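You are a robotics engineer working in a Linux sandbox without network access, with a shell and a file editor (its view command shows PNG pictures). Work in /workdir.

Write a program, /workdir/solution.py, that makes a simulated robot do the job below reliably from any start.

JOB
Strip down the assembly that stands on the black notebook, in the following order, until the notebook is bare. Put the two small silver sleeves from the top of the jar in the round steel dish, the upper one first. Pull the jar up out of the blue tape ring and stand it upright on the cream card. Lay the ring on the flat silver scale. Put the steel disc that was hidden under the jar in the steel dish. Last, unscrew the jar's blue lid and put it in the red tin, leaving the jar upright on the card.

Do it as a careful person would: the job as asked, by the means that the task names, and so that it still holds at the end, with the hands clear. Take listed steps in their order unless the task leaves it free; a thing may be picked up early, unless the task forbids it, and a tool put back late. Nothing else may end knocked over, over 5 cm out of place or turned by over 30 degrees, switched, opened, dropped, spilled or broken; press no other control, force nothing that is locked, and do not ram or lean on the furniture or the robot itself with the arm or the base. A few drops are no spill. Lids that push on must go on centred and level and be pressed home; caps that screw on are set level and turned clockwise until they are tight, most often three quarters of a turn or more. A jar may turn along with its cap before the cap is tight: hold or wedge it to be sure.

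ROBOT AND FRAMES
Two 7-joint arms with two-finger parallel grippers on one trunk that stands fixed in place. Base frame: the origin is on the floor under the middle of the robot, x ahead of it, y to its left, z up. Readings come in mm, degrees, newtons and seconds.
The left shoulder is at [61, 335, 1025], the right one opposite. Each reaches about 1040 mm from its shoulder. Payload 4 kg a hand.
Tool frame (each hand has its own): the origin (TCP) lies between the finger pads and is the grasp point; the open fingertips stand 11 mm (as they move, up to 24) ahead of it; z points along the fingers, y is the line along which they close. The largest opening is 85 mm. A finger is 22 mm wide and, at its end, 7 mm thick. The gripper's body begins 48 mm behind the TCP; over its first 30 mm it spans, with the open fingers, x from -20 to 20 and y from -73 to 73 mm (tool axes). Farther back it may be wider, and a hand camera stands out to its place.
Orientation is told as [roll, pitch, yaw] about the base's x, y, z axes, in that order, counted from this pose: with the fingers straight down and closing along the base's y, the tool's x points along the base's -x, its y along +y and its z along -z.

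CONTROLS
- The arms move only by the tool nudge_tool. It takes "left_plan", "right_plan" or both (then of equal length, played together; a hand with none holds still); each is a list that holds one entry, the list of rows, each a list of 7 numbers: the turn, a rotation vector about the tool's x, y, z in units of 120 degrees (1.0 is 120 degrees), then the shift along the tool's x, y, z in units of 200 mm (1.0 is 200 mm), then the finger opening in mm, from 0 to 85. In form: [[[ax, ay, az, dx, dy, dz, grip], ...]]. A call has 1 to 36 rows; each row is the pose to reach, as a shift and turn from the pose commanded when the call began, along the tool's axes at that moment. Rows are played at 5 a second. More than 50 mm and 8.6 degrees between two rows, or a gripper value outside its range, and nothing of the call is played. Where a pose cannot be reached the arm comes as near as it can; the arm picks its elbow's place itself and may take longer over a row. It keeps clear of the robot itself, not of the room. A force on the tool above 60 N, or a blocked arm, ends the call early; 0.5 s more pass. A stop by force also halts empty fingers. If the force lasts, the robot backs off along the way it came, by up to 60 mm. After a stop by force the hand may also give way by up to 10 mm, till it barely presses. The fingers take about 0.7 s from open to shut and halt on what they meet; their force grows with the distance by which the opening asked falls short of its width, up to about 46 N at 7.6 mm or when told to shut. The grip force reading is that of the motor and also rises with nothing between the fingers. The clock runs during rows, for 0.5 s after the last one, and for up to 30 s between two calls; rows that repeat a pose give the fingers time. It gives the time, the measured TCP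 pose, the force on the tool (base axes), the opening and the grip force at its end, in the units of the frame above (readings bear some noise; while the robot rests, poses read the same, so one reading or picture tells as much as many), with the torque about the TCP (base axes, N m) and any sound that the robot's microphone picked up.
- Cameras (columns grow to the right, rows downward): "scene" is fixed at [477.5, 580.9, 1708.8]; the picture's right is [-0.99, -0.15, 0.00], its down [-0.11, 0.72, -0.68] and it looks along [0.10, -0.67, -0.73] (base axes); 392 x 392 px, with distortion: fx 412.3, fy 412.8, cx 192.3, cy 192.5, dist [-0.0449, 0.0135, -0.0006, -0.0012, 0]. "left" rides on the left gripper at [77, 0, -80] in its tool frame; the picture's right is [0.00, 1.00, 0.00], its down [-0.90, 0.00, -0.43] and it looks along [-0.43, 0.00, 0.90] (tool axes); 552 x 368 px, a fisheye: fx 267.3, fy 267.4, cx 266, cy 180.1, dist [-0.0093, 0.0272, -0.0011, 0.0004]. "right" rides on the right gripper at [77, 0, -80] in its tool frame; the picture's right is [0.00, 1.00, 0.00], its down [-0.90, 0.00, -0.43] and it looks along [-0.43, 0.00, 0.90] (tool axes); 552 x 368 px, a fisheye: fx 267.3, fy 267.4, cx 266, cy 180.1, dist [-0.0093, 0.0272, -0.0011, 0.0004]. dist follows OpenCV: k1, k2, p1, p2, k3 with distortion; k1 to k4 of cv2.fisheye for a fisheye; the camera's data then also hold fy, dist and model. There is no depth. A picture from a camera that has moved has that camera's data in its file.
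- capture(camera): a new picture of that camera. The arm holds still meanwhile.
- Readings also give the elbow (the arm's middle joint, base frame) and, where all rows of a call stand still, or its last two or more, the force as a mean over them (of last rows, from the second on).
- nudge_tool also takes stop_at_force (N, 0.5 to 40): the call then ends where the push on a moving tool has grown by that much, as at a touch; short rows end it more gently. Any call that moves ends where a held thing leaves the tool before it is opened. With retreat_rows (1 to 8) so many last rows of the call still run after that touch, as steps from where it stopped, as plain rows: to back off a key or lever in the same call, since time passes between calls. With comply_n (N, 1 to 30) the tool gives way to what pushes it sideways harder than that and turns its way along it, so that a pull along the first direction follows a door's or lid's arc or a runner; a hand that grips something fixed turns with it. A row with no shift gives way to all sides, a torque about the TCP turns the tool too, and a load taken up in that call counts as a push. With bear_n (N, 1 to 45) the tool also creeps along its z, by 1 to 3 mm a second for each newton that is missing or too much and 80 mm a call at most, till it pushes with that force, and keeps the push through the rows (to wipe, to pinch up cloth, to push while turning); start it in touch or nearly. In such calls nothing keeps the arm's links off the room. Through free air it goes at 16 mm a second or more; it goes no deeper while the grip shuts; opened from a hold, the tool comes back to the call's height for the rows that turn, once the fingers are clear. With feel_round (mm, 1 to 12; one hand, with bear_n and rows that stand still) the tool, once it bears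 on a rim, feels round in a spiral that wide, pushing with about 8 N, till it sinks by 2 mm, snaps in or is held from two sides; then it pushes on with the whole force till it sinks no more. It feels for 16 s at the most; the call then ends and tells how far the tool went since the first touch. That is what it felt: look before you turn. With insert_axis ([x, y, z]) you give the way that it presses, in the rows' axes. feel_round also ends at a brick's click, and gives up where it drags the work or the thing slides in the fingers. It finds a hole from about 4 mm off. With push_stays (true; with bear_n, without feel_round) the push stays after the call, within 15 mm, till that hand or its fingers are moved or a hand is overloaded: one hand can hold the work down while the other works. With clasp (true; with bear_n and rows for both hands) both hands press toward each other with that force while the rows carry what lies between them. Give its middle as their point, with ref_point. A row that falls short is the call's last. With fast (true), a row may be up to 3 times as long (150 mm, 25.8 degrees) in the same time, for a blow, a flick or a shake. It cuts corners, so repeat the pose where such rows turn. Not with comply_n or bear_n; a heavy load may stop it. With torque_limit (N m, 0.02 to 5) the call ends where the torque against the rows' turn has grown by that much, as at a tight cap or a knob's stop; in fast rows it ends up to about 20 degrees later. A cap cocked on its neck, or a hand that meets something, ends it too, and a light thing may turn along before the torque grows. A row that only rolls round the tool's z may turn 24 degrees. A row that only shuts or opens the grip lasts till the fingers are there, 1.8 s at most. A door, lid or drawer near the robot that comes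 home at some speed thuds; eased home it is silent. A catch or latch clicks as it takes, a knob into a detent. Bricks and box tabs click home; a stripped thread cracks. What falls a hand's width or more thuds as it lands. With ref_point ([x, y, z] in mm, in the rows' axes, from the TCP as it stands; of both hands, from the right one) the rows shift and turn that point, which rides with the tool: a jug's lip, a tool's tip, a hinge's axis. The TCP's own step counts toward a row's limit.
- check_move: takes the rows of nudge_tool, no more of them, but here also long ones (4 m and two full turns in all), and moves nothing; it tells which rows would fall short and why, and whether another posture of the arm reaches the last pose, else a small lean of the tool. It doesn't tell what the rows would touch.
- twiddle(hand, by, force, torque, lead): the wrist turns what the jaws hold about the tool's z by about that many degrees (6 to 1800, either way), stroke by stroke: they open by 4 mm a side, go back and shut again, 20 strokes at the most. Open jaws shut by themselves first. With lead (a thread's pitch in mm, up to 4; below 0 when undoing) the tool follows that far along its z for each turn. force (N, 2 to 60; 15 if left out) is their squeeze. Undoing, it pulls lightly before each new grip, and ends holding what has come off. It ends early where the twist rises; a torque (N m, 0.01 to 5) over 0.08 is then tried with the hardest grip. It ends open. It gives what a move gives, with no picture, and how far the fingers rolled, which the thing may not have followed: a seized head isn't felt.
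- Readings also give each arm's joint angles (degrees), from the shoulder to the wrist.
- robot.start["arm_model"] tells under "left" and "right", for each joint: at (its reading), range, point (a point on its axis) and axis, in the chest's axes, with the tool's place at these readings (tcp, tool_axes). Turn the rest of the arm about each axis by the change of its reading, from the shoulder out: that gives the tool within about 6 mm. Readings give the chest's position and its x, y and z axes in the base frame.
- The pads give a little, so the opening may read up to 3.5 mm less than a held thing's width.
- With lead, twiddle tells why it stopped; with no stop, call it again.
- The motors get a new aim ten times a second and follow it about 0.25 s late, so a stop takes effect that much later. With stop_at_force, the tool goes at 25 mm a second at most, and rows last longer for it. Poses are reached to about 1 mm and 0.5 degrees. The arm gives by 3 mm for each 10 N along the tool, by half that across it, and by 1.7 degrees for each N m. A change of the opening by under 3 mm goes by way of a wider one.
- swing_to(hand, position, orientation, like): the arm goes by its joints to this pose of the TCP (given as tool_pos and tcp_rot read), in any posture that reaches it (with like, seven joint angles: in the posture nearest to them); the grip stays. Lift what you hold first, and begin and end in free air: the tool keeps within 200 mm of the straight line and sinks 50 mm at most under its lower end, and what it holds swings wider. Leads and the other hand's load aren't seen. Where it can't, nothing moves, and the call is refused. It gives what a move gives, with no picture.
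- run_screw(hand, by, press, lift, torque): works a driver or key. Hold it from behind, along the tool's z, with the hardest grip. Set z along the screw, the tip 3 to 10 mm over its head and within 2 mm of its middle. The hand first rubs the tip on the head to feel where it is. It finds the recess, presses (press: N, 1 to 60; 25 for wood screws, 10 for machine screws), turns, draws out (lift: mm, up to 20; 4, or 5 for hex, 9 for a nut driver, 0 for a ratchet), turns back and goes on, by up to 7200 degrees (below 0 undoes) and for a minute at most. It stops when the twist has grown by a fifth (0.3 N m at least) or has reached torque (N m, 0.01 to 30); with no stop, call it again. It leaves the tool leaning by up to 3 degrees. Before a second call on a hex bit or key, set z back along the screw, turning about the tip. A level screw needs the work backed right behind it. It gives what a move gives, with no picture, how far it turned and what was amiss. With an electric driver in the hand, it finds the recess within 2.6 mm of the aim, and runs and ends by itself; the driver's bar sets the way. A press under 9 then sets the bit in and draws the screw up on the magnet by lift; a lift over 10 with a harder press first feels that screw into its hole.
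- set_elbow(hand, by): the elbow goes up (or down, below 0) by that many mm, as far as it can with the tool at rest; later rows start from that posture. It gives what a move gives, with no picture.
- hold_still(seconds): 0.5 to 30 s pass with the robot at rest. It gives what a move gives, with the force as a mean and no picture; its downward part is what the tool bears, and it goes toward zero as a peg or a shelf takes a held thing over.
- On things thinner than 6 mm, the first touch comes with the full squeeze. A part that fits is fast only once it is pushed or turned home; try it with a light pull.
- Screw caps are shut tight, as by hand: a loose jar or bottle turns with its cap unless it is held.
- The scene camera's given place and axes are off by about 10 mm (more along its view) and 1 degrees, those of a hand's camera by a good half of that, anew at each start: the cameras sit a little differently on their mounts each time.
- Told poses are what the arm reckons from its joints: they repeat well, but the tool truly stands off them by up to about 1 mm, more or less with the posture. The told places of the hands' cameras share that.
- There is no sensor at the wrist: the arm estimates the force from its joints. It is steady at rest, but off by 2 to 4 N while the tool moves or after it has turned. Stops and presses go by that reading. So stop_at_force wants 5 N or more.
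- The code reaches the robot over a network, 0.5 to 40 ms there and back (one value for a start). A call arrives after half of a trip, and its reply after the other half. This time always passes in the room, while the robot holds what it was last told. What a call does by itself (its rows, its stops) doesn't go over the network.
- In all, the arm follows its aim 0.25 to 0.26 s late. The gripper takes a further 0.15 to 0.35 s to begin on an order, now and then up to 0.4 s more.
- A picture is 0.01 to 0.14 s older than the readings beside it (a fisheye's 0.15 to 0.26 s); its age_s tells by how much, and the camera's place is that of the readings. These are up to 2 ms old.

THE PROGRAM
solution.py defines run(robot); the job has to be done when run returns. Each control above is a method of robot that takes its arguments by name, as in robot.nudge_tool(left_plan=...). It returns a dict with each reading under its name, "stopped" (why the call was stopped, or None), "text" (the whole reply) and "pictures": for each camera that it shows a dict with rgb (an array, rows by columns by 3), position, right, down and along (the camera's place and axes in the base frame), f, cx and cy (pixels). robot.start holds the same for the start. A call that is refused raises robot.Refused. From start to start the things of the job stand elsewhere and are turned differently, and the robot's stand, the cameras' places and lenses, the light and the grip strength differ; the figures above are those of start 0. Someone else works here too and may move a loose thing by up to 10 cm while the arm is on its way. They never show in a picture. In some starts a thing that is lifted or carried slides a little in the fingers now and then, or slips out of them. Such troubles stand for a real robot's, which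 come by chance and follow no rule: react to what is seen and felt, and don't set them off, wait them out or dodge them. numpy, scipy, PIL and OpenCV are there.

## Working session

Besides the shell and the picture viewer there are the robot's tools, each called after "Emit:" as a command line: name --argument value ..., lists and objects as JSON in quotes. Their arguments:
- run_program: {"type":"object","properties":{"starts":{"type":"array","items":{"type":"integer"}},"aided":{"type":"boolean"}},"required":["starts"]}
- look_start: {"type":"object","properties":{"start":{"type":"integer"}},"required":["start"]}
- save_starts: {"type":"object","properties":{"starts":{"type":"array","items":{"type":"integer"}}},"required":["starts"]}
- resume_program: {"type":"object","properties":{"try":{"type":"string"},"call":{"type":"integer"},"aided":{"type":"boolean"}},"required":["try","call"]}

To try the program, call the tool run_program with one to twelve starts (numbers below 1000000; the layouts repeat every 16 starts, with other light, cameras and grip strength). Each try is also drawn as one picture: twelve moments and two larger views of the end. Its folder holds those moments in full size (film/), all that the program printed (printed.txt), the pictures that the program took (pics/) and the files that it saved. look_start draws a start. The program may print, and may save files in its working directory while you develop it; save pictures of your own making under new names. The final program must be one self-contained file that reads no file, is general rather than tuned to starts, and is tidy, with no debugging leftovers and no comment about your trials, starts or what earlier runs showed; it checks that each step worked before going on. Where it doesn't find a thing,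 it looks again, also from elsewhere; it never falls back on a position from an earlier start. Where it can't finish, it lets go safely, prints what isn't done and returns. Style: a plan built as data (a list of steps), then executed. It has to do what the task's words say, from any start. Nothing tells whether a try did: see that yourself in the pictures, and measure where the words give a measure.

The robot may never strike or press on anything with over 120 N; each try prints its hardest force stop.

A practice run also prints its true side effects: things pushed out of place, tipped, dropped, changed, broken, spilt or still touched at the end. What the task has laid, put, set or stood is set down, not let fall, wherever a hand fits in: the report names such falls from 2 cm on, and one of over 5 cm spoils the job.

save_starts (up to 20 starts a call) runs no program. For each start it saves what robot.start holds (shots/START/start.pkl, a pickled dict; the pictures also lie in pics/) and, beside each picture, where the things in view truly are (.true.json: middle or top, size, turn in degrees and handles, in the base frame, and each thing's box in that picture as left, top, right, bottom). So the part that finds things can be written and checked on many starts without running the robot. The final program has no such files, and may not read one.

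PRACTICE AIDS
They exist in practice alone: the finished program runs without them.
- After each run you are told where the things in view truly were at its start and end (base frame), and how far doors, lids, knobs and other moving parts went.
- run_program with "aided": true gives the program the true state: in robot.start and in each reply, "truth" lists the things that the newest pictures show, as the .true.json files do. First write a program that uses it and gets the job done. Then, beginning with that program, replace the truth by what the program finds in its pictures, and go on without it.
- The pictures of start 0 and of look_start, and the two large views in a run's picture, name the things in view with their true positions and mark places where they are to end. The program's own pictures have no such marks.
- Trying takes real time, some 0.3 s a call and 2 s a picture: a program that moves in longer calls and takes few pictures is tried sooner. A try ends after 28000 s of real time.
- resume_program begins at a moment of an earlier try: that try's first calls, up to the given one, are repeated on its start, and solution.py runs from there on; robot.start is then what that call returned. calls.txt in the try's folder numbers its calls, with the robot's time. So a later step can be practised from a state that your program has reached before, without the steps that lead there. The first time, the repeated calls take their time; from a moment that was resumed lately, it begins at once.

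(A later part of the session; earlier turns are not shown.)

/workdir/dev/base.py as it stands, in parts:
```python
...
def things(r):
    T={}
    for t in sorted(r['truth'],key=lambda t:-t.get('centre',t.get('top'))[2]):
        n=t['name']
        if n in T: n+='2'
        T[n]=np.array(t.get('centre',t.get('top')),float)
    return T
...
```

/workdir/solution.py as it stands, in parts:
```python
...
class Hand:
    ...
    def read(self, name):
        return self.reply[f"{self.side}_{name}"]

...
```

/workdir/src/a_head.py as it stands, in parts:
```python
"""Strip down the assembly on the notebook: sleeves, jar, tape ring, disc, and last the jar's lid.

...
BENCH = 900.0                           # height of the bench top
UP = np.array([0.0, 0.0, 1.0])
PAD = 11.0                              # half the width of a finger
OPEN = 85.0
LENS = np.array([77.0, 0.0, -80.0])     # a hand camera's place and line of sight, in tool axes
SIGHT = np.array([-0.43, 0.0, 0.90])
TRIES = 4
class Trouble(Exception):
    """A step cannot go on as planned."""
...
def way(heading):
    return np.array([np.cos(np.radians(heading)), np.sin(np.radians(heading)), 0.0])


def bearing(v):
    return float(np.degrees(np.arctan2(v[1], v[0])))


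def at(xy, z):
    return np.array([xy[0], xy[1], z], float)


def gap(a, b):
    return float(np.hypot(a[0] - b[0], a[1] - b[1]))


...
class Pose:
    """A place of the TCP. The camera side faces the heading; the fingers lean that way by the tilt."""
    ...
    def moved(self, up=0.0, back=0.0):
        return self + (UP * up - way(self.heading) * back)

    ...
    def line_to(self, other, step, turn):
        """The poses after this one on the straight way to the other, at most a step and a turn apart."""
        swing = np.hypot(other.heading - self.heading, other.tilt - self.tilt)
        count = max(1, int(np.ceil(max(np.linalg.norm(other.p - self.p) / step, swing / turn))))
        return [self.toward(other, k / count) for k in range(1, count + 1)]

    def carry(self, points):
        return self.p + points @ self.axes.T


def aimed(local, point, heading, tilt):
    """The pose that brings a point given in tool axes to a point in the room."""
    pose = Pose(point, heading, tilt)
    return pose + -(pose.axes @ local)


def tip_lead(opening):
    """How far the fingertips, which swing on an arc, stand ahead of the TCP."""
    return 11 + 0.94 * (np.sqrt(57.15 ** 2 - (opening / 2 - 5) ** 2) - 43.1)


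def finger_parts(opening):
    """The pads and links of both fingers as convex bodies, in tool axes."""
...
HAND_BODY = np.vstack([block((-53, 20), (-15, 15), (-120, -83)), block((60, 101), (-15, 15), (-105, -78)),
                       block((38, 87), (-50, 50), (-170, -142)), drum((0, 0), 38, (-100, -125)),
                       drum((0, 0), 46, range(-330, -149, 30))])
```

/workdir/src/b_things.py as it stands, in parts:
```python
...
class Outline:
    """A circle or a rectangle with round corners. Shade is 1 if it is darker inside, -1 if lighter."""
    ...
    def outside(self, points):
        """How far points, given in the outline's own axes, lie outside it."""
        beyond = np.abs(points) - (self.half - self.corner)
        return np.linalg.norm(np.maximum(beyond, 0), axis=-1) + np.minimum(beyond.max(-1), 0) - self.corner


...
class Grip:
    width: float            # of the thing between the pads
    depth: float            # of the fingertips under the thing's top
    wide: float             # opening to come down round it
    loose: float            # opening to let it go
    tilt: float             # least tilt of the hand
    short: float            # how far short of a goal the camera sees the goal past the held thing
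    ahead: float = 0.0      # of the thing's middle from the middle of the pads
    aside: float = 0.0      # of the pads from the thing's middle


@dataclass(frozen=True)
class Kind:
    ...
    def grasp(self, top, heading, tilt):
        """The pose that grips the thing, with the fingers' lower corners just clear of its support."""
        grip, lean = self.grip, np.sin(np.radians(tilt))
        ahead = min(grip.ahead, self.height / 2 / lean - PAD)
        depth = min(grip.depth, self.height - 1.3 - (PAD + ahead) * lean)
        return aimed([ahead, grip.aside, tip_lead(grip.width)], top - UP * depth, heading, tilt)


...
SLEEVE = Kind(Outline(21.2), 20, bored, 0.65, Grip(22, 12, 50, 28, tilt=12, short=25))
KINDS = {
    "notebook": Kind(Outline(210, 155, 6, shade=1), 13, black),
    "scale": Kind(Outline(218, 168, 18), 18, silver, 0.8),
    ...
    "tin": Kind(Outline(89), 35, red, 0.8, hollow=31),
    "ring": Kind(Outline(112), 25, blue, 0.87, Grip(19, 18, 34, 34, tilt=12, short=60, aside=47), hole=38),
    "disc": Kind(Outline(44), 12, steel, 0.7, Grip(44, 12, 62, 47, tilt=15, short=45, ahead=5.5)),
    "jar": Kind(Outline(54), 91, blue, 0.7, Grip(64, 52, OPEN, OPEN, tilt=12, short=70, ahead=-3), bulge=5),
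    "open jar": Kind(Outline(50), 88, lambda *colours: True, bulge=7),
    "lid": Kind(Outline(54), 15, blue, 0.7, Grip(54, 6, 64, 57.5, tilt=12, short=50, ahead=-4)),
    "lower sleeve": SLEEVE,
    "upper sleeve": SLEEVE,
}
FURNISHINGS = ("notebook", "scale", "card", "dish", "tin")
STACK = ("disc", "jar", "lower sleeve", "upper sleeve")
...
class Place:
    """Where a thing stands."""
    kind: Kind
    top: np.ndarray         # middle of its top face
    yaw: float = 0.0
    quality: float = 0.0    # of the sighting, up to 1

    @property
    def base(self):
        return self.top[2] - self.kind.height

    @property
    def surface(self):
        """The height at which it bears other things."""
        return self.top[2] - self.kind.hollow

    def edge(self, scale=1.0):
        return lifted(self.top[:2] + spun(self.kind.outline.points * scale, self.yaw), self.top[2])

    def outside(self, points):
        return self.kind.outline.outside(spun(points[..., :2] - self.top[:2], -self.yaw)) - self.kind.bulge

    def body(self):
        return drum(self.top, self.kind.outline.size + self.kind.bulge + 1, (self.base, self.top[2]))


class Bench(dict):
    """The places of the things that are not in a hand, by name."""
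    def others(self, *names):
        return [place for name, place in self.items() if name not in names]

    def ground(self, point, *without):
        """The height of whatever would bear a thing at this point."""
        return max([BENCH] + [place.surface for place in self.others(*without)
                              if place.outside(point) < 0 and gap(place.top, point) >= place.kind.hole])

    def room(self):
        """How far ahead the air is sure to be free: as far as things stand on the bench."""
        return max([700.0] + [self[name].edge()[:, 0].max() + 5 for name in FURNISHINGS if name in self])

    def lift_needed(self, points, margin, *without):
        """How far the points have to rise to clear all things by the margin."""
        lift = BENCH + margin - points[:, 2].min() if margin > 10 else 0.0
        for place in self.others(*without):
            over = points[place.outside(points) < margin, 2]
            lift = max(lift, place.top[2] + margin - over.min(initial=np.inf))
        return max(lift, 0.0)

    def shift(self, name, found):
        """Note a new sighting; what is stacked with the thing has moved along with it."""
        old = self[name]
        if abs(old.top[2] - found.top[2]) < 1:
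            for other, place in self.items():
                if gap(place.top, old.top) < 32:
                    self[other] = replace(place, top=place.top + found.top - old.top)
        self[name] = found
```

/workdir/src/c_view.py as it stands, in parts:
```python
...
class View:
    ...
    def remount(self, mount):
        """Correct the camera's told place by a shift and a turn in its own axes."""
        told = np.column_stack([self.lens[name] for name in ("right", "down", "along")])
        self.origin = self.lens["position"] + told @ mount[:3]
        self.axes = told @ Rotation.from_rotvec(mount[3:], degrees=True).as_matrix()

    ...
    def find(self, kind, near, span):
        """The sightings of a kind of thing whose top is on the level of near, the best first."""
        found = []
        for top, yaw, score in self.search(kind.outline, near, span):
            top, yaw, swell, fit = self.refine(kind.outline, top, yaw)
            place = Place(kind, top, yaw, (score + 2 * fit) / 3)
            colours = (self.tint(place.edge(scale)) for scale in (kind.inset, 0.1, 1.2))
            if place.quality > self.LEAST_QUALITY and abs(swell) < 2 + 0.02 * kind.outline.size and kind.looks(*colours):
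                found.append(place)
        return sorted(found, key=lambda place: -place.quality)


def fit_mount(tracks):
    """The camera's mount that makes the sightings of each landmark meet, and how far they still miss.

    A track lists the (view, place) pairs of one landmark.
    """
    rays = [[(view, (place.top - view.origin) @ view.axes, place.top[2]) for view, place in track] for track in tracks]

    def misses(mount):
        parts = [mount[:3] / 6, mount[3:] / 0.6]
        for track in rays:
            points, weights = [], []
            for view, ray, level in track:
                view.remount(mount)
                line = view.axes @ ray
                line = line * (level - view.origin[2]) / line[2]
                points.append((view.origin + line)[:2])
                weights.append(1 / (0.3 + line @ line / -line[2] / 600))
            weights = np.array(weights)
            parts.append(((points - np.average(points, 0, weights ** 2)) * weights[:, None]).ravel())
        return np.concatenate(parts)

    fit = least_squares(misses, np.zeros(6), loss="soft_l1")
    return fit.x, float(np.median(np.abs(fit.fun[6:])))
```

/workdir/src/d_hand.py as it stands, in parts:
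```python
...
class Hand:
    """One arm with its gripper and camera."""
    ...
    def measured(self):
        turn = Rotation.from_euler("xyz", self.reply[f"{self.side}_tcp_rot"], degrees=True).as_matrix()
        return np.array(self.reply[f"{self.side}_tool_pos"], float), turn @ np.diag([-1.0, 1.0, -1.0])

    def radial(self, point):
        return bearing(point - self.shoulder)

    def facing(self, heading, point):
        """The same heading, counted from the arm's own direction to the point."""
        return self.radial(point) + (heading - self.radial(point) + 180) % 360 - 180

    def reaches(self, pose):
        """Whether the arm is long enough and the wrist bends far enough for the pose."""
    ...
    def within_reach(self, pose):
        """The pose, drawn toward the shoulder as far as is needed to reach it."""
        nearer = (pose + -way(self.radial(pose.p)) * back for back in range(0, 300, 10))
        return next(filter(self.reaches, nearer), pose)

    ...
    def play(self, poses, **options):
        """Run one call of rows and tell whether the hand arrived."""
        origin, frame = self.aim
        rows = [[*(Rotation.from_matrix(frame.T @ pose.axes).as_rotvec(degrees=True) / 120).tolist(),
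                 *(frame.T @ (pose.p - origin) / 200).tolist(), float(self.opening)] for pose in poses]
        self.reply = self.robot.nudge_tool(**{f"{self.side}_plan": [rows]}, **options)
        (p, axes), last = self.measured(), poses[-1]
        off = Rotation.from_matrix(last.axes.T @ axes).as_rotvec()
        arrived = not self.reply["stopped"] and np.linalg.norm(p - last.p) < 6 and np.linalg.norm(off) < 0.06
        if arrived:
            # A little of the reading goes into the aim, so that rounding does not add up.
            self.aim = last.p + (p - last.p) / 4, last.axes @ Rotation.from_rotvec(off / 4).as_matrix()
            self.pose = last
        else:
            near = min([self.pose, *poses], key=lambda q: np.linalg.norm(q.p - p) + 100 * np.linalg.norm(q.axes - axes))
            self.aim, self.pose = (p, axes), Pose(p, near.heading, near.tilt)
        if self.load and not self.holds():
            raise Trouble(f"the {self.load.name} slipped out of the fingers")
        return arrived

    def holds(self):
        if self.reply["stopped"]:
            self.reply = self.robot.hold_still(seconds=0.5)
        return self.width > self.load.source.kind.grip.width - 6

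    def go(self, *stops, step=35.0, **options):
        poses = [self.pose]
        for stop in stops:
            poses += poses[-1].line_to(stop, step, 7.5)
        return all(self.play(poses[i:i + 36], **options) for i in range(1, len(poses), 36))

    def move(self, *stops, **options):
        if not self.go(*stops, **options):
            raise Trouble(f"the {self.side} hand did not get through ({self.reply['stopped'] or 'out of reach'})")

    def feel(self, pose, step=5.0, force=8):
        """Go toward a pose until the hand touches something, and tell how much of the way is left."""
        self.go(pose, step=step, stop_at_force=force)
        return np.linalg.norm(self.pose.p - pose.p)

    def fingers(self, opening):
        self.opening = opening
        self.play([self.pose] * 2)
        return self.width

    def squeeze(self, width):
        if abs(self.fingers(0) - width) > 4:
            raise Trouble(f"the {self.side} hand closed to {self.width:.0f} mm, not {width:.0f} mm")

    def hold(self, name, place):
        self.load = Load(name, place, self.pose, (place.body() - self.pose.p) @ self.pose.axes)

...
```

```bash
cd /workdir/src && python3 - <<'EOF'
import re
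s=open('b_things.py').read()
s=s.replace('''    aside: float = 0.0      # of the pads from the thing's middle
''','''    aside: float = 0.0      # of the pads from the thing's middle
    dip: float = np.inf     # how far the fingertips fit into a vessel beside the thing
''')
s=s.replace('''KINDS = {
''','''OPEN_JAR = Kind(Outline(50), 88, lambda *colours: True, 0.7, Grip(64, 49, OPEN, OPEN, tilt=12, short=70, ahead=-3), bulge=7)
KINDS = {
''').replace('''    "open jar": Kind(Outline(50), 88, lambda *colours: True, bulge=7),
''','').replace("short=50, ahead=-4))","short=50, ahead=-4, dip=9.5))").replace("tilt=12, short=60, aside=47","tilt=20, short=55, aside=47")
s=s.replace('''    quality: float = 0.0    # of the sighting, up to 1
''','''    quality: float = 0.0    # of the sighting, up to 1
    view: "View" = None     # the picture that showed it
    ray: np.ndarray = None  # the way to it in that camera's axes

    def revised(self):
        """The same sighting under the camera's present mount."""
        line = self.view.axes @ self.ray
        return replace(self, top=self.view.origin + line * (self.top[2] - self.view.origin[2]) / line[2])
''')
s=s.replace('''        lift = BENCH + margin - points[:, 2].min() if margin > 10 else 0.0
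''','''        lift = BENCH + margin - points[:, 2].min()
''')
s=s.replace('''                if gap(place.top, old.top) < 32:''','''                if other not in FURNISHINGS and gap(place.top, old.top) < 32:''')
s=s.replace('''    def ground(self,''','''    def contents(self, goal):
        return [name for name, place in self.items() if name not in FURNISHINGS
                and self[goal].outside(place.top) < 0 and abs(place.base - self[goal].surface) < 3]

    def ground(self,''')
open('b_things.py','w').write(s)
s=open('c_view.py').read()
s=s.replace("(score + 2 * fit) / 3)","(score + 2 * fit) / 3, self, (top - self.origin) @ self.axes)")
s=s[:s.index('def fit_mount')]+'''def fit_mount(views, tracks):
    """The camera's mount that makes the sightings of each landmark meet, and how far they still miss."""
    def misses(mount):
        for view in views:
            view.remount(mount)
        parts = [mount[:3] / 6, mount[3:] / 0.6]
        for track in tracks:
            points = np.array([place.revised().top[:2] for place in track])
            blur = np.array([0.3 + place.ray @ place.ray / (place.view.origin[2] - place.top[2]) / 600 for place in track])
            parts.append(((points - np.average(points, 0, blur ** -2)) / blur[:, None]).ravel())
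        return np.concatenate(parts)

    mount = least_squares(misses, np.zeros(6), loss="soft_l1").x
    return mount, float(np.median(np.abs(misses(mount)[6:])))


def agreed(sightings):
    """The sighting that other pictures bear out best, if they do."""
    def support(place):
        close = [other for other in sightings if gap(other.top, place.top) < 35]
        return sum({other.view: other.quality for other in reversed(close)}.values())

    best = max(sightings, key=lambda place: support(place) + place.quality, default=None)
    return best if best and support(best) > 1.15 else None


'''
open('c_view.py','w').write(s)
s=open('d_hand.py').read()
s=s.replace('''        if self.load and not self.holds():
            raise''','''        if self.load and not arrived:
            self.reply = {**self.robot.hold_still(seconds=0.7), "stopped": self.reply["stopped"]}
        if self.load and not self.holds():
            raise''').replace('''        if self.reply["stopped"]:
            self.reply = self.robot.hold_still(seconds=0.5)
        return self.width > self.load.source.kind.grip.width - 6''','''        return self.width > 0.6 * self.load.source.kind.grip.width''')
open('d_hand.py','w').write(s)
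EOF
cat > e_job.py <<'EOF'
# ------------------------------------------------------------------------------------------ the job

LOOKOUTS = ((600, 150, 1150), (600, 400, 1150), (560, 270, 1190), (630, 520, 1130), (660, 140, 1130), (520, 430, 1160))
ORBIT = ((0, 25, 80), (-50, 30, 0), (0, 38, 0), (50, 30, 0), (0, 18, 0), (0, 25, -80))     # turn, tilt, sidestep
LANDMARKS = ("ring", "upper sleeve", "tin", "card")
CLEARANCE = 14.0            # kept above things on the way
NOOK = 26.8                 # a sleeve at the dish's wall stands this far from the middle
NOOK_ANGLE = 54.0           # between two sleeves side by side at the wall
DISC_SHIFT = 11.5           # the disc lies this far from the dish's middle, away from the sleeves
PAN_SHIFT = 18.0            # the scale's pan lies this far behind its middle


def cheapest(options):
    """The choice of least cost among (cost, choice) pairs, with its cost."""
    return min(options, key=lambda option: option[0])


class Job:
    def __init__(self, robot):
        self.robot, self.bench = robot, Bench()
        self.hands = Hand(robot, "left"), Hand(robot, "right")

    # Postures and ways

    def strain(self, hand, poses, opening, *without):
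        """How far the hand would stick into things, or out of the free room, at these poses."""
        if not all(map(hand.reaches, poses)):
            return np.inf
        shape = np.vstack([HAND_BODY, *finger_parts(opening)])
        points = np.vstack([pose.carry(shape) for pose in poses])
        return max(points[:, 0].max() - self.bench.room(), 0) + self.bench.lift_needed(points, 3, *without)

    def posture(self, hand, kind, top, heading, tilt, firmness, *without):
        """The best pose that grips a thing at this top, near the given heading, with its cost."""
        def cost(pose):
            above = pose.moved(up=max(kind.grip.depth, 30) + CLEARANCE)
            if not hand.reaches(above.moved(back=-8)):
                return np.inf
            return firmness * abs(pose.heading - heading) + 2 * self.strain(hand, [pose, above], kind.grip.wide, *without)

        return cheapest((cost(pose), pose) for pose in (kind.grasp(top, heading + turn, tilt) for turn in range(-90, 91, 15)))

    def vantage(self, hand, point, distance=165.0, heading=None):
        """A pose from which the camera looks at a point."""
        heading = hand.radial(point) if heading is None else heading
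        poses = [aimed(LENS + SIGHT * distance, point, heading, tilt) for tilt in range(25, 56, 5)]
        return hand.within_reach(min(poses, key=lambda pose: pose.tilt + 2 * self.strain(hand, [pose], OPEN)))

    def travel(self, hand, goal, opening=None):
        """Go to a pose, or as near above it as is clear, along a low way that clears all things."""
        hand.opening = opening or hand.opening
        shape = np.vstack([HAND_BODY, *hand.parts(max(hand.width, hand.opening))])
        line = [hand.pose, *hand.pose.line_to(goal, 30, 7.4)]
        heights = [pose.p[2] + self.bench.lift_needed(pose.carry(shape), CLEARANCE) for pose in line]
        raised = zip([*line, goal], [*maximum_filter1d(heights, 3), heights[-1]])
        hand.move(*(pose.moved(up=height - pose.p[2]) for pose, height in raised))

    def park(self, hand):
        if hand.pose.p.tolist() != hand.rest.p.tolist():
            self.travel(hand, hand.rest, OPEN)

    def hand_for(self, goal):
        """The hand on the goal's side of the notebook; the other one gets out of its way."""
        hand, other = self.hands if self.bench[goal].top[1] > self.bench["notebook"].top[1] else self.hands[::-1]
        self.park(other)
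        return hand

    # Finding things

    def unfold(self):
        for hand in self.hands:
            hand.move(Pose([430, 300 * hand.sign, 1180], -90 * hand.sign, 0), hand.rest)

    def survey(self):
        """Find the things on the bench, and from them how each camera sits on its mount."""
        views = {hand: [] for hand in self.hands}
        sightings = {name: [] for name in ("ring", *FURNISHINGS)}
        for x, y, z in LOOKOUTS:
            for hand in self.hands:
                hand.move(Pose([x, y * hand.sign, z], 0, 27))
                views[hand].append(view := hand.look())
                for name, seen in sightings.items():
                    seen += view.find(KINDS[name], at((670, view.origin[1]), self.first_level(name)), (230, 380))
            places = {name: agreed(seen) for name, seen in sightings.items()}
            if len(views[hand]) > 1 and all(places.values()):
                break
        else:
            raise Trouble("cannot find the " + ", ".join(name for name in places if not places[name]))
        self.bench = Bench(places)
        self.stack_up()
        for hand in self.hands:
            self.park(hand)
        for hand in self.hands[::-1]:
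            self.calibrate(hand, views[hand])
            self.park(hand)
        self.bench.update({name: place.revised() for name, place in places.items()})
        self.stack_up()

    @staticmethod
    def first_level(name):
        return BENCH + KINDS[name].height + (0 if name in FURNISHINGS else KINDS["notebook"].height)

    def stack_up(self):
        """Note the things that stand on each other inside the ring."""
        level = self.bench["ring"].base
        for name in STACK:
            level += KINDS[name].height
            self.bench[name] = Place(KINDS[name], at(self.bench["ring"].top, level))

    def calibrate(self, hand, views):
        middle = self.bench["jar"].top
        for turn, tilt, sidestep in ORBIT:
            pose = aimed(LENS + SIGHT * 210 + [0, sidestep * hand.sign, 0], middle, hand.radial(middle) + turn, tilt)
            self.travel(hand, hand.within_reach(pose))
            views.append(hand.look())
        tracks = [[found for view in views for found in view.find(place.kind, place.top, 35)[:1] if found.quality > 0.6]
                  for place in map(self.bench.get, LANDMARKS)]
        if min(map(len, tracks[:2])) < 4:
            raise Trouble(f"the {hand.side} camera does not show the assembly")
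        hand.mount, miss = fit_mount(views, [track for track in tracks if len(track) > 1])
        if miss > 0.8:
            raise Trouble(f"the {hand.side} camera's pictures do not agree")

    def distinct(self, name, sightings):
        """The sightings that are not of another thing whose place is known."""
        twins = [place for place in self.bench.others(name) if place.kind is self.bench[name].kind]
        return [found for found in sightings if all(np.linalg.norm(found.top - twin.top) > 14 for twin in twins)]

    def sight(self, view, name):
        """The thing in this picture, on the level and in the neighbourhood where it is believed to be."""
        believed = self.bench[name]
        found = self.distinct(name, [place for span in (12, 130) for place in view.find(believed.kind, believed.top, span)])
        return max(found, key=lambda place: place.quality - min(gap(place.top, believed.top), 30) / 200, default=None)

    def seek(self, hand, name):
        """Look for a thing from higher up and from either side, on whatever may bear it."""
        kind, (x, y, _) = self.bench[name].kind, self.bench[name].top
        levels = {BENCH} if name in FURNISHINGS else {BENCH, *(round(place.surface) for place in self.bench.others(name))}
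        for sidestep in (0, 150, -150, 320, -320):
            side = hand.sign * np.clip(hand.sign * (y + sidestep), -180, 540)
            lookout = Pose([np.clip(x - 40, 520, self.bench.room() - 120), side, 1120], 0, hand.pose.tilt if hand.load else 27)
            self.travel(hand, hand.within_reach(lookout))
            view = hand.look()
            found = [place for level in levels for place in view.find(kind, at(view.origin, level + kind.height), (200, 250))
                     if name in FURNISHINGS or abs(self.bench.ground(place.top, name) - level) < 1]
            if found := self.distinct(name, found):
                return max(found, key=lambda place: place.quality - gap(place.top, (x, y)) / 1000)
        raise Trouble(f"cannot find the {name}")

    def locate(self, hand, name, stand=None):
        """Look at a thing from close by, following it if it has moved, and give the picture."""
        for _ in range(TRIES):
            believed = self.bench[name]
            self.travel(hand, stand() if stand else self.vantage(hand, believed.top), None if hand.load else OPEN)
            found = self.sight(hand.look(), name) or self.seek(hand, name)
            self.bench.shift(name, found)
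            if np.linalg.norm(found.top - believed.top) < 12:
                return found.view
        raise Trouble(f"cannot make sure where the {name} is")

    def arrived(self, name, goal):
        if name not in self.bench.contents(goal):
            return False
        return self.bench[goal].kind.hollow > 0 or gap(self.bench[name].top, self.spot(name, goal)) < 14

    def check(self, hand, name, goal):
        """See that a thing is in or on its goal."""
        distance = max(165, 2.0 * self.bench[goal].kind.outline.size)
        view = self.locate(hand, goal, lambda: self.vantage(hand, self.bench[name].top, distance))
        for other in {name, *self.bench.contents(goal)}:
            if found := self.sight(view, other):
                self.bench[other] = found
            elif other == name:
                self.locate(hand, name)
        if not self.arrived(name, goal):
            raise Trouble(f"the {name} is not in its place")

    # Taking things and putting them down

    def crowding(self, name, goal):
        """The heading from what else lies in the goal toward the goal's middle, if anything does."""
        tops = [self.bench[other].top for other in self.bench.contents(goal) if other != name]
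        return bearing(self.bench[goal].top - np.mean(tops, 0)) if tops else None

    def spot(self, name, goal):
        """The point on the goal's surface where a thing is to stand."""
        place, away = self.bench[goal], self.crowding(name, goal)
        point = at(place.top, place.surface)
        if goal == "scale":
            return point + way((place.yaw + 90) % 180 - 90) * PAN_SHIFT
        return point + way(away) * DISC_SHIFT if name == "disc" and away is not None else point

    def landing(self, hand, name, kind, goal, tilt):
        """The pose that sets a thing down on its goal, with its cost."""
        top, away = self.spot(name, goal) + UP * kind.height, self.crowding(name, goal)
        heading, firmness = (hand.radial(top), 0.5) if away is None else (hand.facing(away, top), 3.0)
        return self.posture(hand, kind, top, heading, tilt, firmness, name, goal, *self.bench.contents(goal))

    def grasp_for(self, hand, name, place, goal, heading=None):
        """The grasp of least tilt with which the hand can both take a thing and set it down."""
        heading, firmness = (hand.radial(place.top), 0.5) if heading is None else (heading, 100.0)
        options = []
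        for tilt in np.arange(place.kind.grip.tilt, 46, 2.5):
            cost, pose = self.posture(hand, place.kind, place.top, heading, tilt, firmness, name)
            options.append((tilt + cost + self.landing(hand, name, place.kind, goal, tilt)[0], pose))
        cost, pose = cheapest(options)
        if cost == np.inf:
            raise Trouble(f"the {name} or the {goal} is out of reach")
        return pose

    def take(self, hand, name, goal):
        place = self.bench[name]
        grip, pose = place.kind.grip, self.grasp_for(hand, name, place, goal)
        self.travel(hand, pose.moved(up=grip.depth + CLEARANCE), grip.wide)
        if hand.feel(pose) > 3:
            raise Trouble(f"the fingers met something above the {name}")
        hand.squeeze(grip.width)
        hand.hold(name, self.bench.pop(name))
        hand.move(hand.pose.moved(up=16), step=6)

    @staticmethod
    def lower(hand, pose):
        """Lower the load until it rests, and tell how far above the expected pose that was."""
        if hand.feel(pose.moved(up=8), step=6, force=7) < 1:
            hand.feel(pose.moved(up=-20), step=1.5, force=5)
        return hand.pose.p[2] - pose.p[2]

    def release(self, hand, top):
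        """Let the load go where it rests with this top, and draw the fingers up clear of it."""
        name, kind = hand.load.name, hand.load.source.kind
        hand.load, self.bench[name] = None, Place(kind, top)
        hand.fingers(kind.grip.loose)
        if (sunk := top[2] + 3 - hand.pose.lowest_tip(kind.grip.loose)) > 0:
            hand.move(hand.pose.moved(up=sunk), step=7)
        elif hand.fingers(kind.grip.width - 10) > kind.grip.width - 5:
            hand.fingers(kind.grip.loose + 2)
        hand.move(hand.pose.moved(up=25), step=12)

    def put(self, hand, name, goal):
        kind, tilt = hand.load.source.kind, hand.pose.tilt

        def landing():
            cost, pose = self.landing(hand, name, kind, goal, tilt)
            if cost == np.inf:
                raise Trouble(f"the {goal} is out of reach")
            return pose

        self.locate(hand, goal, lambda: landing().moved(up=60, back=kind.grip.short))
        place, planned = self.bench[goal], landing()
        hover = place.top[2] - kind.grip.dip - planned.lowest_tip(kind.grip.width)
        for ahead, aside in ((0, 0), (3, 0), (-3, 0), (0, 3), (0, -3)):
            shift = way(planned.heading) * ahead + way(planned.heading + 90) * aside
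            pose = planned + shift
            self.travel(hand, pose.moved(up=place.kind.hollow + CLEARANCE))
            early = hand.feel(pose.moved(up=hover), step=3, force=6) if hover > 0 else self.lower(hand, pose)
            if early < min(kind.grip.depth, 15):
                return self.release(hand, self.spot(name, goal) + shift + UP * kind.height)
        raise Trouble(f"something is in the way of the {name}")

    def transfer(self, name, goal):
        """Bring a thing to its goal, unless it is there."""
        hand = self.hand_for(goal)
        if not hand.load and not self.arrived(name, goal):
            self.locate(hand, name)
            if not self.arrived(name, goal):
                self.take(hand, name, goal)
        if hand.load:
            self.put(hand, name, goal)
        self.check(hand, name, goal)

    # Making room in the dish

    def shove(self, hand, name, goal, heading):
        """The poses between which the shut fingers draw a sleeve to the wall against a heading, with their cost."""
        sleeve = self.bench[name].top
        nook = at(self.bench[goal].top, sleeve[2]) - way(heading) * NOOK
        heading, options = hand.facing(bearing(sleeve - nook), sleeve), []
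        for tilt in np.arange(10, 46, 2.5):
            start, end = (aimed([-PAD, 0, tip_lead(0)], edge + way(heading) * np.tan(np.radians(tilt)) * depth - UP * depth, heading, tilt)
                          for edge, depth in ((sleeve + way(heading) * 13.5, 7.5), (nook + way(heading) * 9.3, 4.5)))
            strain = self.strain(hand, [start.moved(up=35), start, end], 0, goal, *self.bench.contents(goal))
            options.append((tilt + 2 * strain, (start, end, nook)))
        return cheapest(options)

    def nook_heading(self, hand, name, goal):
        """From where a sleeve is drawn to the wall: both sleeves are to stand side by side on the near side."""
        def cost(heading):
            return self.shove(hand, name, goal, heading)[0]

        def beside(heading):
            return cheapest((cost(heading + turn), heading + turn) for turn in (-NOOK_ANGLE, NOOK_ANGLE))

        middle, sleeve, taken = self.bench[goal].top, self.bench[name].top, self.crowding(name, goal)
        if gap(sleeve, middle) > 14:
            return bearing(middle - sleeve)
        if taken is not None:
            return beside(taken)[1]
        headings = hand.radial(middle) + np.array([27, -27, 18, -18, 36, -36, 9, -9, 45, -45])
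        return min(headings, key=lambda heading: 1.1 * cost(heading) + beside(heading)[0])

    def stow(self, name, goal):
        """Slide a sleeve to the dish's wall, so that the disc has room to lie flat."""
        hand = self.hand_for(goal)
        for _ in range(3):
            if not self.arrived(name, goal):
                self.transfer(name, goal)
            cost, (start, end, nook) = self.shove(hand, name, goal, self.nook_heading(hand, name, goal))
            if gap(self.bench[name].top, self.bench[goal].top) > NOOK - 2.5 or cost == np.inf:
                return
            hand.opening = 0
            self.travel(hand, start.moved(up=35))
            if hand.feel(start, force=6) < 3:
                hand.feel(end, step=3, force=12)
                self.bench[name] = replace(self.bench[name], top=nook)
            hand.move(hand.pose.moved(back=-5), hand.pose.moved(up=32, back=-5), step=12)
            self.check(hand, name, goal)

    # Unscrewing

    def plan_strokes(self, holder, turner, jar):
        """The holder's pose round the jar, and the tilt and the headings between which the turner works."""
        options = []
        for turn in range(10, 71, 5):
            heading = holder.radial(jar.top) - holder.sign * turn
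            clasp = aimed([0, 0, tip_lead(64)], at(jar.top, jar.base + 44) + way(heading) * 8, heading, 72)
            strain = self.strain(holder, [clasp, clasp + clasp.axes[:, 2] * -75], OPEN, "jar")
            for tilt in range(12, 37, 6):
                headings = [h for h in heading + holder.sign * 180 + np.arange(-45, 46, 5)
                            if turner.reaches(aimed([0, 0, tip_lead(54)], jar.top + UP * 20, h, tilt))]
                if len(headings) > 2 and abs(heading) <= 90:
                    cost = strain + abs(turn - 40) / 3 + tilt + 3600 / (headings[-1] - headings[0])
                    options.append((cost, (clasp, tilt, headings[0], headings[-1])))
        cost, plan = cheapest(options + [(np.inf, None)])
        if cost == np.inf:
            raise Trouble("both hands cannot reach the jar")
        return plan

    def unscrew(self, name, goal):
        """Take the lid off the jar, which the other hand holds still, and keep it in the hand."""
        if self.bench[name].kind is OPEN_JAR:
            return
        turner = self.hand_for(goal)
        holder = next(hand for hand in self.hands if hand is not turner)
        self.locate(turner, name)
        jar = self.bench[name]
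        clasp, tilt, first, last = self.plan_strokes(holder, turner, jar)
        behind = clasp.axes[:, 2] * -75

        def watch():
            return self.vantage(turner, self.bench[name].top, 200, first)

        self.travel(turner, watch())
        self.travel(holder, clasp + behind, OPEN)
        try:
            self.locate(turner, name, watch)
            if gap(self.bench[name].top, jar.top) > 6 or holder.feel(clasp, step=6) > 3:
                raise Trouble("the jar is no longer where it was")
            holder.squeeze(jar.kind.grip.width)
            self.locate(turner, name, watch)
            self.twist_off(turner, name, goal, tilt, first, last)
            holder.feel(holder.pose.moved(up=-5), step=1, force=5)
        except Trouble:
            if not turner.load:
                self.withdraw(turner)
            raise
        finally:
            holder.fingers(OPEN)
            holder.move(clasp + behind, step=12)
            self.park(holder)

    def twist_off(self, hand, name, goal, tilt, first, last):
        jar, kind = self.bench[name], KINDS["lid"]

        def stroke(heading, turned):
            """The grip on the lid, which rises on its thread by 3 mm a turn."""
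            return aimed([0, 0, tip_lead(kind.grip.width)], jar.top + UP * (min(turned, 480) / 120 - 10), heading, tilt)

        turned = 0.0
        self.travel(hand, stroke(first, 0).moved(up=28), kind.grip.wide)
        for target in (350, 530, 710, 890):
            if hand.feel(stroke(first, turned)) > 3:
                raise Trouble("the fingers met something above the lid")
            while turned < target:
                hand.squeeze(kind.grip.width)
                hand.move(*(stroke(h, turned + h - first) for h in np.linspace(first, last, 14)[1:]))
                turned += last - first
                hand.fingers(kind.grip.wide)
                hand.move(*(stroke(h, turned) for h in np.linspace(last, first, 14)[1:]))
            lid = Place(kind, jar.top + UP * 4)
            hand.move(self.grasp_for(hand, name, lid, goal, first), step=10)
            hand.squeeze(kind.grip.width)
            if hand.feel(hand.pose.moved(up=14), step=2, force=6) < 1:
                self.bench[name] = Place(OPEN_JAR, at(jar.top, jar.base + OPEN_JAR.height))
                hand.hold("lid", replace(lid, top=lid.top + UP * 14))
                return hand.move(hand.pose.moved(up=15, back=15), step=8)
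            hand.fingers(kind.grip.wide)
        raise Trouble("the lid does not come off")

    # Running the plan

    def withdraw(self, hand):
        """Get a hand empty and clear: what it still holds goes back where it came from."""
        load = hand.load
        if load and hand.holds():
            self.travel(hand, load.grasp.moved(up=CLEARANCE))
            self.lower(hand, load.grasp)
            self.release(hand, load.source.top)
        elif load:
            middle, kind = hand.pose.carry(load.body).mean(0), load.source.kind
            hand.load, self.bench[load.name] = None, Place(kind, at(middle, self.bench.ground(middle) + kind.height))
        elif hand.opening == 0 and hand.width > 5:
            hand.fingers(min(hand.width + 8, OPEN))
        if hand.pose.p[2] < 1080:
            hand.go(hand.within_reach(hand.pose.moved(up=60)), step=12)

    def recover(self):
        for hand in self.hands:
            for _ in range(2):
                try:
                    self.withdraw(hand)
                    break
                except (Trouble, self.robot.Refused) as trouble:
                    print(f"Could not clear the {hand.side} hand: {trouble}")

    def rest(self):
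        for hand in self.hands:
            self.park(hand)

    def carry_out(self, step):
        for _ in range(TRIES):
            try:
                step.action(self, *step.things)
                return True
            except (Trouble, self.robot.Refused) as trouble:
                print(f"While trying to {step.aim}: {trouble}")
                self.recover()
        return False


@dataclass(frozen=True)
class Step:
    aim: str
    action: Callable
    things: tuple = ()


PLAN = [
    Step("bring the hands over the bench", Job.unfold),
    Step("find the things", Job.survey),
    Step("put the upper sleeve in the dish", Job.transfer, ("upper sleeve", "dish")),
    Step("slide the upper sleeve aside", Job.stow, ("upper sleeve", "dish")),
    Step("put the lower sleeve in the dish", Job.transfer, ("lower sleeve", "dish")),
    Step("slide the lower sleeve aside", Job.stow, ("lower sleeve", "dish")),
    Step("stand the jar on the card", Job.transfer, ("jar", "card")),
    Step("lay the ring on the scale", Job.transfer, ("ring", "scale")),
    Step("put the disc in the dish", Job.transfer, ("disc", "dish")),
    Step("unscrew the lid", Job.unscrew, ("jar", "tin")),
    Step("put the lid in the tin", Job.transfer, ("lid", "tin")),
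    Step("leave the jar upright on the card", Job.transfer, ("jar", "card")),
    Step("draw the hands back", Job.rest),
]


def run(robot):
    job = Job(robot)
    for done, step in enumerate(PLAN):
        if not job.carry_out(step):
            job.carry_out(PLAN[-1])
            print("Not done: " + "; ".join(step.aim for step in PLAN[done:-1] or PLAN[-1:]))
            return
    print("The job is done.")
EOF
python3 - <<'EOF'
s=open('/workdir/src/a_head.py').read()
s=s.replace('''        return self.p + points @ self.axes.T
''','''        return self.p + points @ self.axes.T

    def lowest_tip(self, opening):
        return self.carry(np.array([-PAD, 0, tip_lead(opening)]))[2]
''')
open('/workdir/src/a_head.py','w').write(s)
EOF
cat > z_wrap.py <<'EOF'


# ======== DEV WRAPPER
import pickle, time, traceback
_run = run
TR = open('trace.txt', 'w'); LOG = []; TRUTH = {}; NOW = [0.0]; STEP = ['']
TN = {'jar': 'sample jar', 'dish': 'steel dish', 'tin': 'reject tin', 'card': 'route card', 'ring': 'masking tape', 'disc': 'steel disc',
      'lid': 'jar lid', 'scale': 'parts scale', 'notebook': 'notebook', 'upper sleeve': 'aluminium spacer', 'lower sleeve': 'aluminium spacer'}
def T(*a):
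    print(f'{NOW[0]:6.1f}', *a, file=TR); TR.flush()
class Spy:
    def __init__(s, r): s.r = r; s.start = r.start; s.Refused = r.Refused; s.n = 0; s.last = r.start
    def __getattr__(s, k):
        def f(**kw):
            L = getattr(s.r, k)(**kw); s.n += 1; NOW[0] = L['time_s']; s.last = L
            ex = [l for l in L['text'].split('\n') if l.strip() and not l.startswith(('left_', 'right_', 'chest', 'time_s')) and 'allow a turn' not in l and 'as much as was asked' not in l]
            if k == 'nudge_tool' and ex or k != 'nudge_tool' and L['stopped']: T('TEXT', s.n, k, ex, L['stopped'])
            if k == 'capture':
                for t in L.get('truth', []):
                    if 'centre' in t and t['name'] in ('steel dish', 'reject tin', 'route card', 'parts scale', 'notebook'):
                        c = np.array(t['centre'], float)
                        if t['name'] in TRUTH and np.linalg.norm(TRUTH[t['name']] - c) > 4: T('MOVED', t['name'], TRUTH[t['name']], c)
                        TRUTH[t['name']] = c
            return L
        return f
_play = Hand.play
def play(h, poses, **o):
    ok = None
    try:
        ok = _play(h, poses, **o); return ok
    finally:
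        L, s, p = h.reply, h.side, poses[-1]
        T(f"#{h.robot.n} {s[0]} n{len(poses)} {np.round(p.p,1)} h{p.heading:.0f} t{p.tilt:.0f} o{h.opening:.0f} -> {L[s+'_tool_pos']} F{L[s+'_wrist_force']} w{L[s+'_grip_width']} q{np.round(L[s+'_joint angles']).astype(int).tolist()}", '' if ok else ('touch' if L['stopped'] and 'stop_at_force' in o else 'SHORT') + ' ' + str(L['stopped'])[:90])
Hand.play = play
_look = Hand.look
def look(h):
    v = _look(h); p, axes = h.measured(); v.idx = len(LOG)
    LOG.append(dict(tag=STEP[0], side=h.side, pic=v.lens, truth=h.reply.get('truth', []), tcp=p, axes=axes, width=h.width, mount=h.mount,
                    hidden=[p + part @ axes.T for part in h.parts(h.width)], load=h.load and h.load.name, call=h.robot.n, sights=[]))
    return v
Hand.look = look
def err(name, place, truth):
    n = 'jar lid' if name == 'jar' and place.kind is KINDS['jar'] else TN[name]
    c = [np.array([*t['centre'][:2], t['foot_top_z'][1]]) for t in truth if t['name'] == n]
    return min((place.top - q for q in c), key=np.linalg.norm).round(1) if c else None
_sight = Job.sight
def sight(j, view, name):
    f = _sight(j, view, name); b = j.bench[name]; e = LOG[view.idx]
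    e['sights'].append((name, b.top, f and (f.top, f.yaw, f.quality)))
    T('SIGHT', view.idx, name, 'NONE' if f is None else f'{f.top.round(1)} q{f.quality:.2f} moved{gap(f.top,b.top):.1f} err{err(name,f,e["truth"])}')
    return f
Job.sight = sight
_seek = Job.seek
def seek(j, hand, name):
    T('SEEK', name); f = _seek(j, hand, name); T('SOUGHT', name, f.top.round(1), round(f.quality, 2)); return f
Job.seek = seek
_fit = fit_mount
def fit_mount(views, tracks):
    m, miss = _fit(views, tracks); T('MOUNT', m.round(2), round(miss, 2), [len(t) for t in tracks]); return m, miss
_lower = Job.lower
def lower(hand, pose):
    e = _lower(hand, pose); T('LOWER', round(e, 1)); return e
Job.lower = staticmethod(lower)
_carry = Job.carry_out
def carry_out(j, step):
    STEP[0] = step.aim; T('STEP', step.aim); ok = _carry(j, step)
    if step.action is Job.survey and ok: T('SURVEY', {n: (p.top[:2].round().tolist(), round(p.quality, 2)) for n, p in j.bench.items() if n not in STACK})
    return ok
Job.carry_out = carry_out
_rec = Job.recover
def recover(j):
    import sys; T('TROUBLE', repr(sys.exc_info()[1])); _rec(j)
Job.recover = recover
def run(robot):
    try: _run(Spy(robot))
    except Exception: T('CRASH', traceback.format_exc()); print(traceback.format_exc()[-600:])
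    finally: pickle.dump(LOG, open('log.pkl', 'wb'))
EOF
cat > /workdir/build.sh <<'EOF'
cd /workdir && cat src/[a-e]_*.py > dev/main.py && if [ "$1" = final ]; then cp dev/main.py solution.py; else cat dev/main.py src/z_wrap.py > solution.py; fi
EOF
cd /workdir && sh build.sh && wc dev/main.py && python3 -c "
import sys; sys.path.insert(0,'dev'); import main; print(len(main.HAND_BODY), [len(p) for p in main.finger_parts(50)])"
```

```text
 1042  5894 50087 dev/main.py
270 [18, 18, 19, 19]
```

```bash
cd /workdir && ls src shots/0 shots/0/pics && cat > dev/p1.py <<'EOF'
import sys,pickle,json,glob,time; sys.path.insert(0,'/workdir/dev')
from main import *
TN={'dish':'steel dish','tin':'reject tin','card':'route card','ring':'masking tape','scale':'parts scale','notebook':'notebook'}
class R:
    def __init__(s,st): s.start=st
def world(n):
    st=pickle.load(open(f'/workdir/shots/{n}/start.pkl','rb')); T={}
    for f in glob.glob(f'/workdir/shots/{n}/**/*.true.json',recursive=True):
        d=json.load(open(f)); d=d if isinstance(d,list) else next(v for v in d.values() if isinstance(v,list))
        for t in d: T[t['name']]=t
    j=Job(R(st))
    for k,v in TN.items():
        if v not in T:
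            a=T['notebook']['centre']; j.bench[k]=Place(KINDS[k],np.array([a[0],a[1]-360,918.])); continue
        t=T[v]; j.bench[k]=Place(KINDS[k],at(t['centre'],Job.first_level(k)),t['yaw']+(90 if k in('scale','notebook') else 0))
    j.stack_up(); return j
if __name__=='__main__':
  for n in range(16):
    j=world(n); L,Rh=j.hands; b=j.bench; out=[f'L{n} room{b.room():.0f}']; t0=time.time()
    def tr(h,name,goal):
        p=b[name]; g=j.grasp_for(h,name,p,goal); c0=j.posture(h,p.kind,p.top,h.radial(p.top),g.tilt,.5,name)[0]; b.pop(name); c,q=j.landing(h,name,p.kind,goal,g.tilt)
        out.append(f'{name[:4]} t{g.tilt:.0f} h{g.heading-h.radial(p.top):+.0f}/{q.heading-h.radial(q.p):+.0f} c{c0:.0f}/{c:.0f}'); b[name]=Place(p.kind,j.spot(name,goal)+UP*p.kind.height)
    for s in('upper sleeve','lower sleeve'):
        tr(L,s,'dish'); hd=j.nook_heading(L,s,'dish'); c,(a,e,nk)=j.shove(L,s,'dish',hd); b[s]=Place(SLEEVE,nk); out.append(f'push h{hd-L.radial(nk):+.0f} t{a.tilt:.0f} c{c-a.tilt:.0f}')
    tr(Rh,'jar','card'); tr(Rh,'ring','scale'); tr(L,'disc','dish')
    cl,t,a,e=j.plan_strokes(L,Rh,b['jar']); g=j.grasp_for(Rh,'jar',Place(KINDS['lid'],b['jar'].top+UP*4),'tin',a)
    out.append(f'hold h{cl.heading:.0f} s{j.strain(L,[cl,cl+cl.axes[:,2]*-75],85,"jar"):.0f} t{t} {a:.0f}..{e:.0f} lid t{g.tilt:.0f} h{g.heading:.0f} {time.time()-t0:.1f}s')
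    print(' | '.join(out))
EOF
python3 dev/p1.py
```

```text
shots/0:
pics
start.pkl

shots/0/pics:
000_left.json
000_left.png
000_left.true.json
000_right.json
000_right.png
000_right.true.json
000_scene.json
000_scene.png
000_scene.true.json

src:
a_head.py
b_things.py
c_view.py
d_hand.py
e_job.py
z_wrap.py
L0 room784 | uppe t17 h+0/+0 c0/0 | push h+28 t10 c0 | lowe t14 h+0/+27 c0/0 | push h-28 t10 c0 | jar t12 h+0/-0 c0/0 | ring t20 h+0/-4 c27/0 | disc t15 h+0/-0 c2/0 | hold h-90 s0 t12 45..135 lid t12 h45 2.6s
L1 room857 | uppe t12 h+0/+0 c0/0 | push h+47 t12 c0 | lowe t12 h+0/+45 c0/0 | push h-9 t18 c1 | jar t14 h+0/+0 c0/0 | ring t20 h+0/-5 c27/0 | disc t15 h+0/+18 c2/0 | hold h-76 s0 t12 59..149 lid t30 h59 2.4sTraceback (most recent call last):
  File "/workdir/dev/p1.py", line 19, in <module>
    j=world(n); L,Rh=j.hands; b=j.bench; out=[f'L{n} room{b.room():.0f}']; t0=time.time()
  File "/workdir/dev/p1.py", line 14, in world
    a=T['notebook']['centre']; j.bench[k]=Place(KINDS[k],np.array([a[0],a[1]-360,918.])); continue
      ~^^^^^^^^^^^^
KeyError: 'notebook'
```

```bash
cd /workdir && python3 - <<'EOF'
s=open('src/b_things.py').read()
s=s.replace("Grip(19, 18, 34, 34, tilt=20, short=55, aside=47)","Grip(19, 18, 30, 30, tilt=20, short=55, aside=47.5)")
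s=s.replace('''    def ground(self,''','''    def stacked(self, point):
        """The things whose middles lie on one upright line with the point."""
        return [name for name, place in self.items() if gap(place.top, point) < 20]

    def ground(self,''')
open('src/b_things.py','w').write(s)
s=open('src/e_job.py').read()
s=s.replace("self.posture(hand, place.kind, place.top, heading, tilt, firmness, name)","self.posture(hand, place.kind, place.top, heading, tilt, firmness, *self.bench.stacked(place.top))")
open('src/e_job.py','w').write(s)
s=open('dev/p1.py').read()
s=s.replace("    j=Job(R(st))\n","""    j=Job(R(st)); any_=next(T[k] for k in('notebook','masking tape','sample jar','jar lid') if k in T)
    T.setdefault('notebook',dict(centre=any_['centre'],yaw=-90)); T.setdefault('masking tape',dict(centre=any_['centre'],yaw=0))
""").replace("g.tilt,.5,name)","g.tilt,.5,*b.stacked(p.top))")
open('dev/p1.py','w').write(s)
EOF
sh build.sh; python3 dev/p1.py
```

```text
L0 room784 | uppe t17 h+0/+0 c0/0 | push h+28 t10 c0 | lowe t14 h+0/+27 c0/0 | push h-28 t10 c0 | jar t12 h+0/-0 c0/0 | ring t20 h+0/-4 c0/0 | disc t15 h+0/-0 c0/0 | hold h-90 s0 t12 45..135 lid t12 h45 2.6s
L1 room857 | uppe t12 h+0/+0 c0/0 | push h+47 t12 c0 | lowe t12 h+0/+45 c0/0 | push h-9 t18 c1 | jar t14 h+0/+0 c0/0 | ring t20 h+0/-5 c0/0 | disc t15 h+0/+18 c0/0 | hold h-76 s0 t12 59..149 lid t30 h59 2.7s
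L2 room888 | uppe t12 h+0/+0 c0/0 | push h+28 t10 c0 | lowe t12 h+0/+27 c0/0 | push h-28 t10 c0 | jar t24 h+0/+0 c0/0 | ring t20 h+0/-4 c0/0 | disc t15 h+0/+0 c0/0 | hold h-86 s0 t12 49..129 lid t30 h49 2.9s
L3 room837 | uppe t22 h+0/+0 c0/0 | push h-47 t28 c0 | lowe t20 h+0/-45 c0/0 | push h+9 t32 c2 | jar t12 h+0/+0 c0/0 | ring t20 h+0/-4 c0/0 | disc t25 h+0/-18 c0/2 | hold h-84 s0 t12 51..141 lid t30 h51 2.6s
L4 room775 | uppe t12 h+0/+0 c0/0 | push h+28 t10 c0 | lowe t12 h+0/+27 c0/0 | push h-28 t10 c0 | jar t12 h+0/+0 c0/0 | ring t20 h+0/-5 c0/0 | disc t15 h+0/-0 c0/0 | hold h-80 s0 t12 55..145 lid t30 h55 3.2s
L5 room862 | uppe t27 h+0/+0 c0/0 | push h+28 t35 c0 | lowe t24 h+0/+27 c0/0 | push h-28 t38 c0 | jar t27 h+0/+0 c0/0 | ring t22 h+0/-4 c0/0 | disc t30 h+0/-0 c0/2 | hold h-75 s0 t12 60..150 lid t14 h60 2.2s
L6 room842 | uppe t17 h+0/-0 c0/0 | push h+28 t10 c0 | lowe t14 h+0/+27 c0/0 | push h-28 t10 c0 | jar t12 h+0/+0 c0/0 | ring t20 h+0/-4 c0/0 | disc t15 h+0/-0 c0/0 | hold h-83 s0 t12 52..142 lid t30 h52 2.9s
L7 room872 | uppe t12 h+0/-0 c0/0 | push h+28 t10 c0 | lowe t12 h+0/+27 c0/0 | push h-28 t10 c0 | jar t22 h+0/+0 c0/0 | ring t20 h+0/-4 c0/0 | disc t15 h+0/+0 c0/0 | hold h-87 s0 t12 48..128 lid t32 h48 3.0s
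L8 room830 | uppe t27 h+0/+0 c0/0 | push h+37 t35 c0 | lowe t22 h+0/+36 c0/2 | push h-19 t38 c0 | jar t12 h+0/-0 c0/0 | ring t20 h+0/-5 c0/0 | disc t30 h+0/+9 c0/2 | hold h-79 s0 t12 56..146 lid t12 h56 2.5s
L9 room823 | uppe t20 h+0/-0 c0/0 | push h+28 t10 c0 | lowe t17 h+0/+27 c0/0 | push h-28 t10 c0 | jar t22 h+0/+0 c0/0 | ring t20 h+0/-4 c0/0 | disc t15 h+0/-0 c0/0 | hold h-86 s0 t12 49..139 lid t12 h49 2.6s
L10 room850 | uppe t12 h+0/+0 c0/0 | push h+28 t10 c0 | lowe t12 h+0/+27 c0/0 | push h-28 t10 c0 | jar t12 h+0/-0 c0/0 | ring t20 h+0/-5 c0/0 | disc t15 h+0/-0 c0/0 | hold h-78 s0 t12 57..147 lid t30 h57 2.8s
L11 room900 | uppe t27 h+0/+0 c0/0 | push h-37 t35 c0 | lowe t30 h+0/-37 c0/0 | push h+19 t38 c0 | jar t24 h+0/+0 c0/0 | ring t20 h+0/-4 c0/0 | disc t30 h+0/-9 c0/2 | hold h-88 s0 t12 47..132 lid t34 h47 1.7s
L12 room848 | uppe t12 h+0/+0 c0/0 | push h+28 t10 c0 | lowe t12 h+0/+27 c0/0 | push h-28 t10 c0 | jar t20 h+0/+0 c0/0 | ring t20 h+0/-5 c0/0 | disc t15 h+0/+0 c0/0 | hold h-89 s0 t36 46..81 lid t27 h46 2.3s
L13 room771 | uppe t22 h+0/+0 c0/0 | push h-37 t28 c0 | lowe t20 h+0/-36 c0/0 | push h+19 t32 c0 | jar t14 h+0/+0 c0/0 | ring t20 h+0/-4 c0/0 | disc t25 h+0/-9 c0/1 | hold h-85 s0 t12 50..140 lid t12 h50 2.5s
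L14 room850 | uppe t12 h+0/+0 c0/0 | push h+28 t10 c0 | lowe t12 h+0/+27 c0/0 | push h-28 t10 c0 | jar t12 h+0/+0 c0/0 | ring t20 h+0/-5 c0/0 | disc t15 h+0/+0 c0/0 | hold h-80 s0 t12 55..145 lid t27 h55 3.3s
L15 room851 | uppe t12 h+0/+0 c0/0 | push h+28 t10 c0 | lowe t12 h+0/+27 c0/0 | push h-28 t10 c0 | jar t12 h+0/+0 c0/0 | ring t20 h+0/-5 c0/0 | disc t15 h+0/-0 c0/0 | hold h-77 s0 t12 58..148 lid t30 h58 3.1s
```

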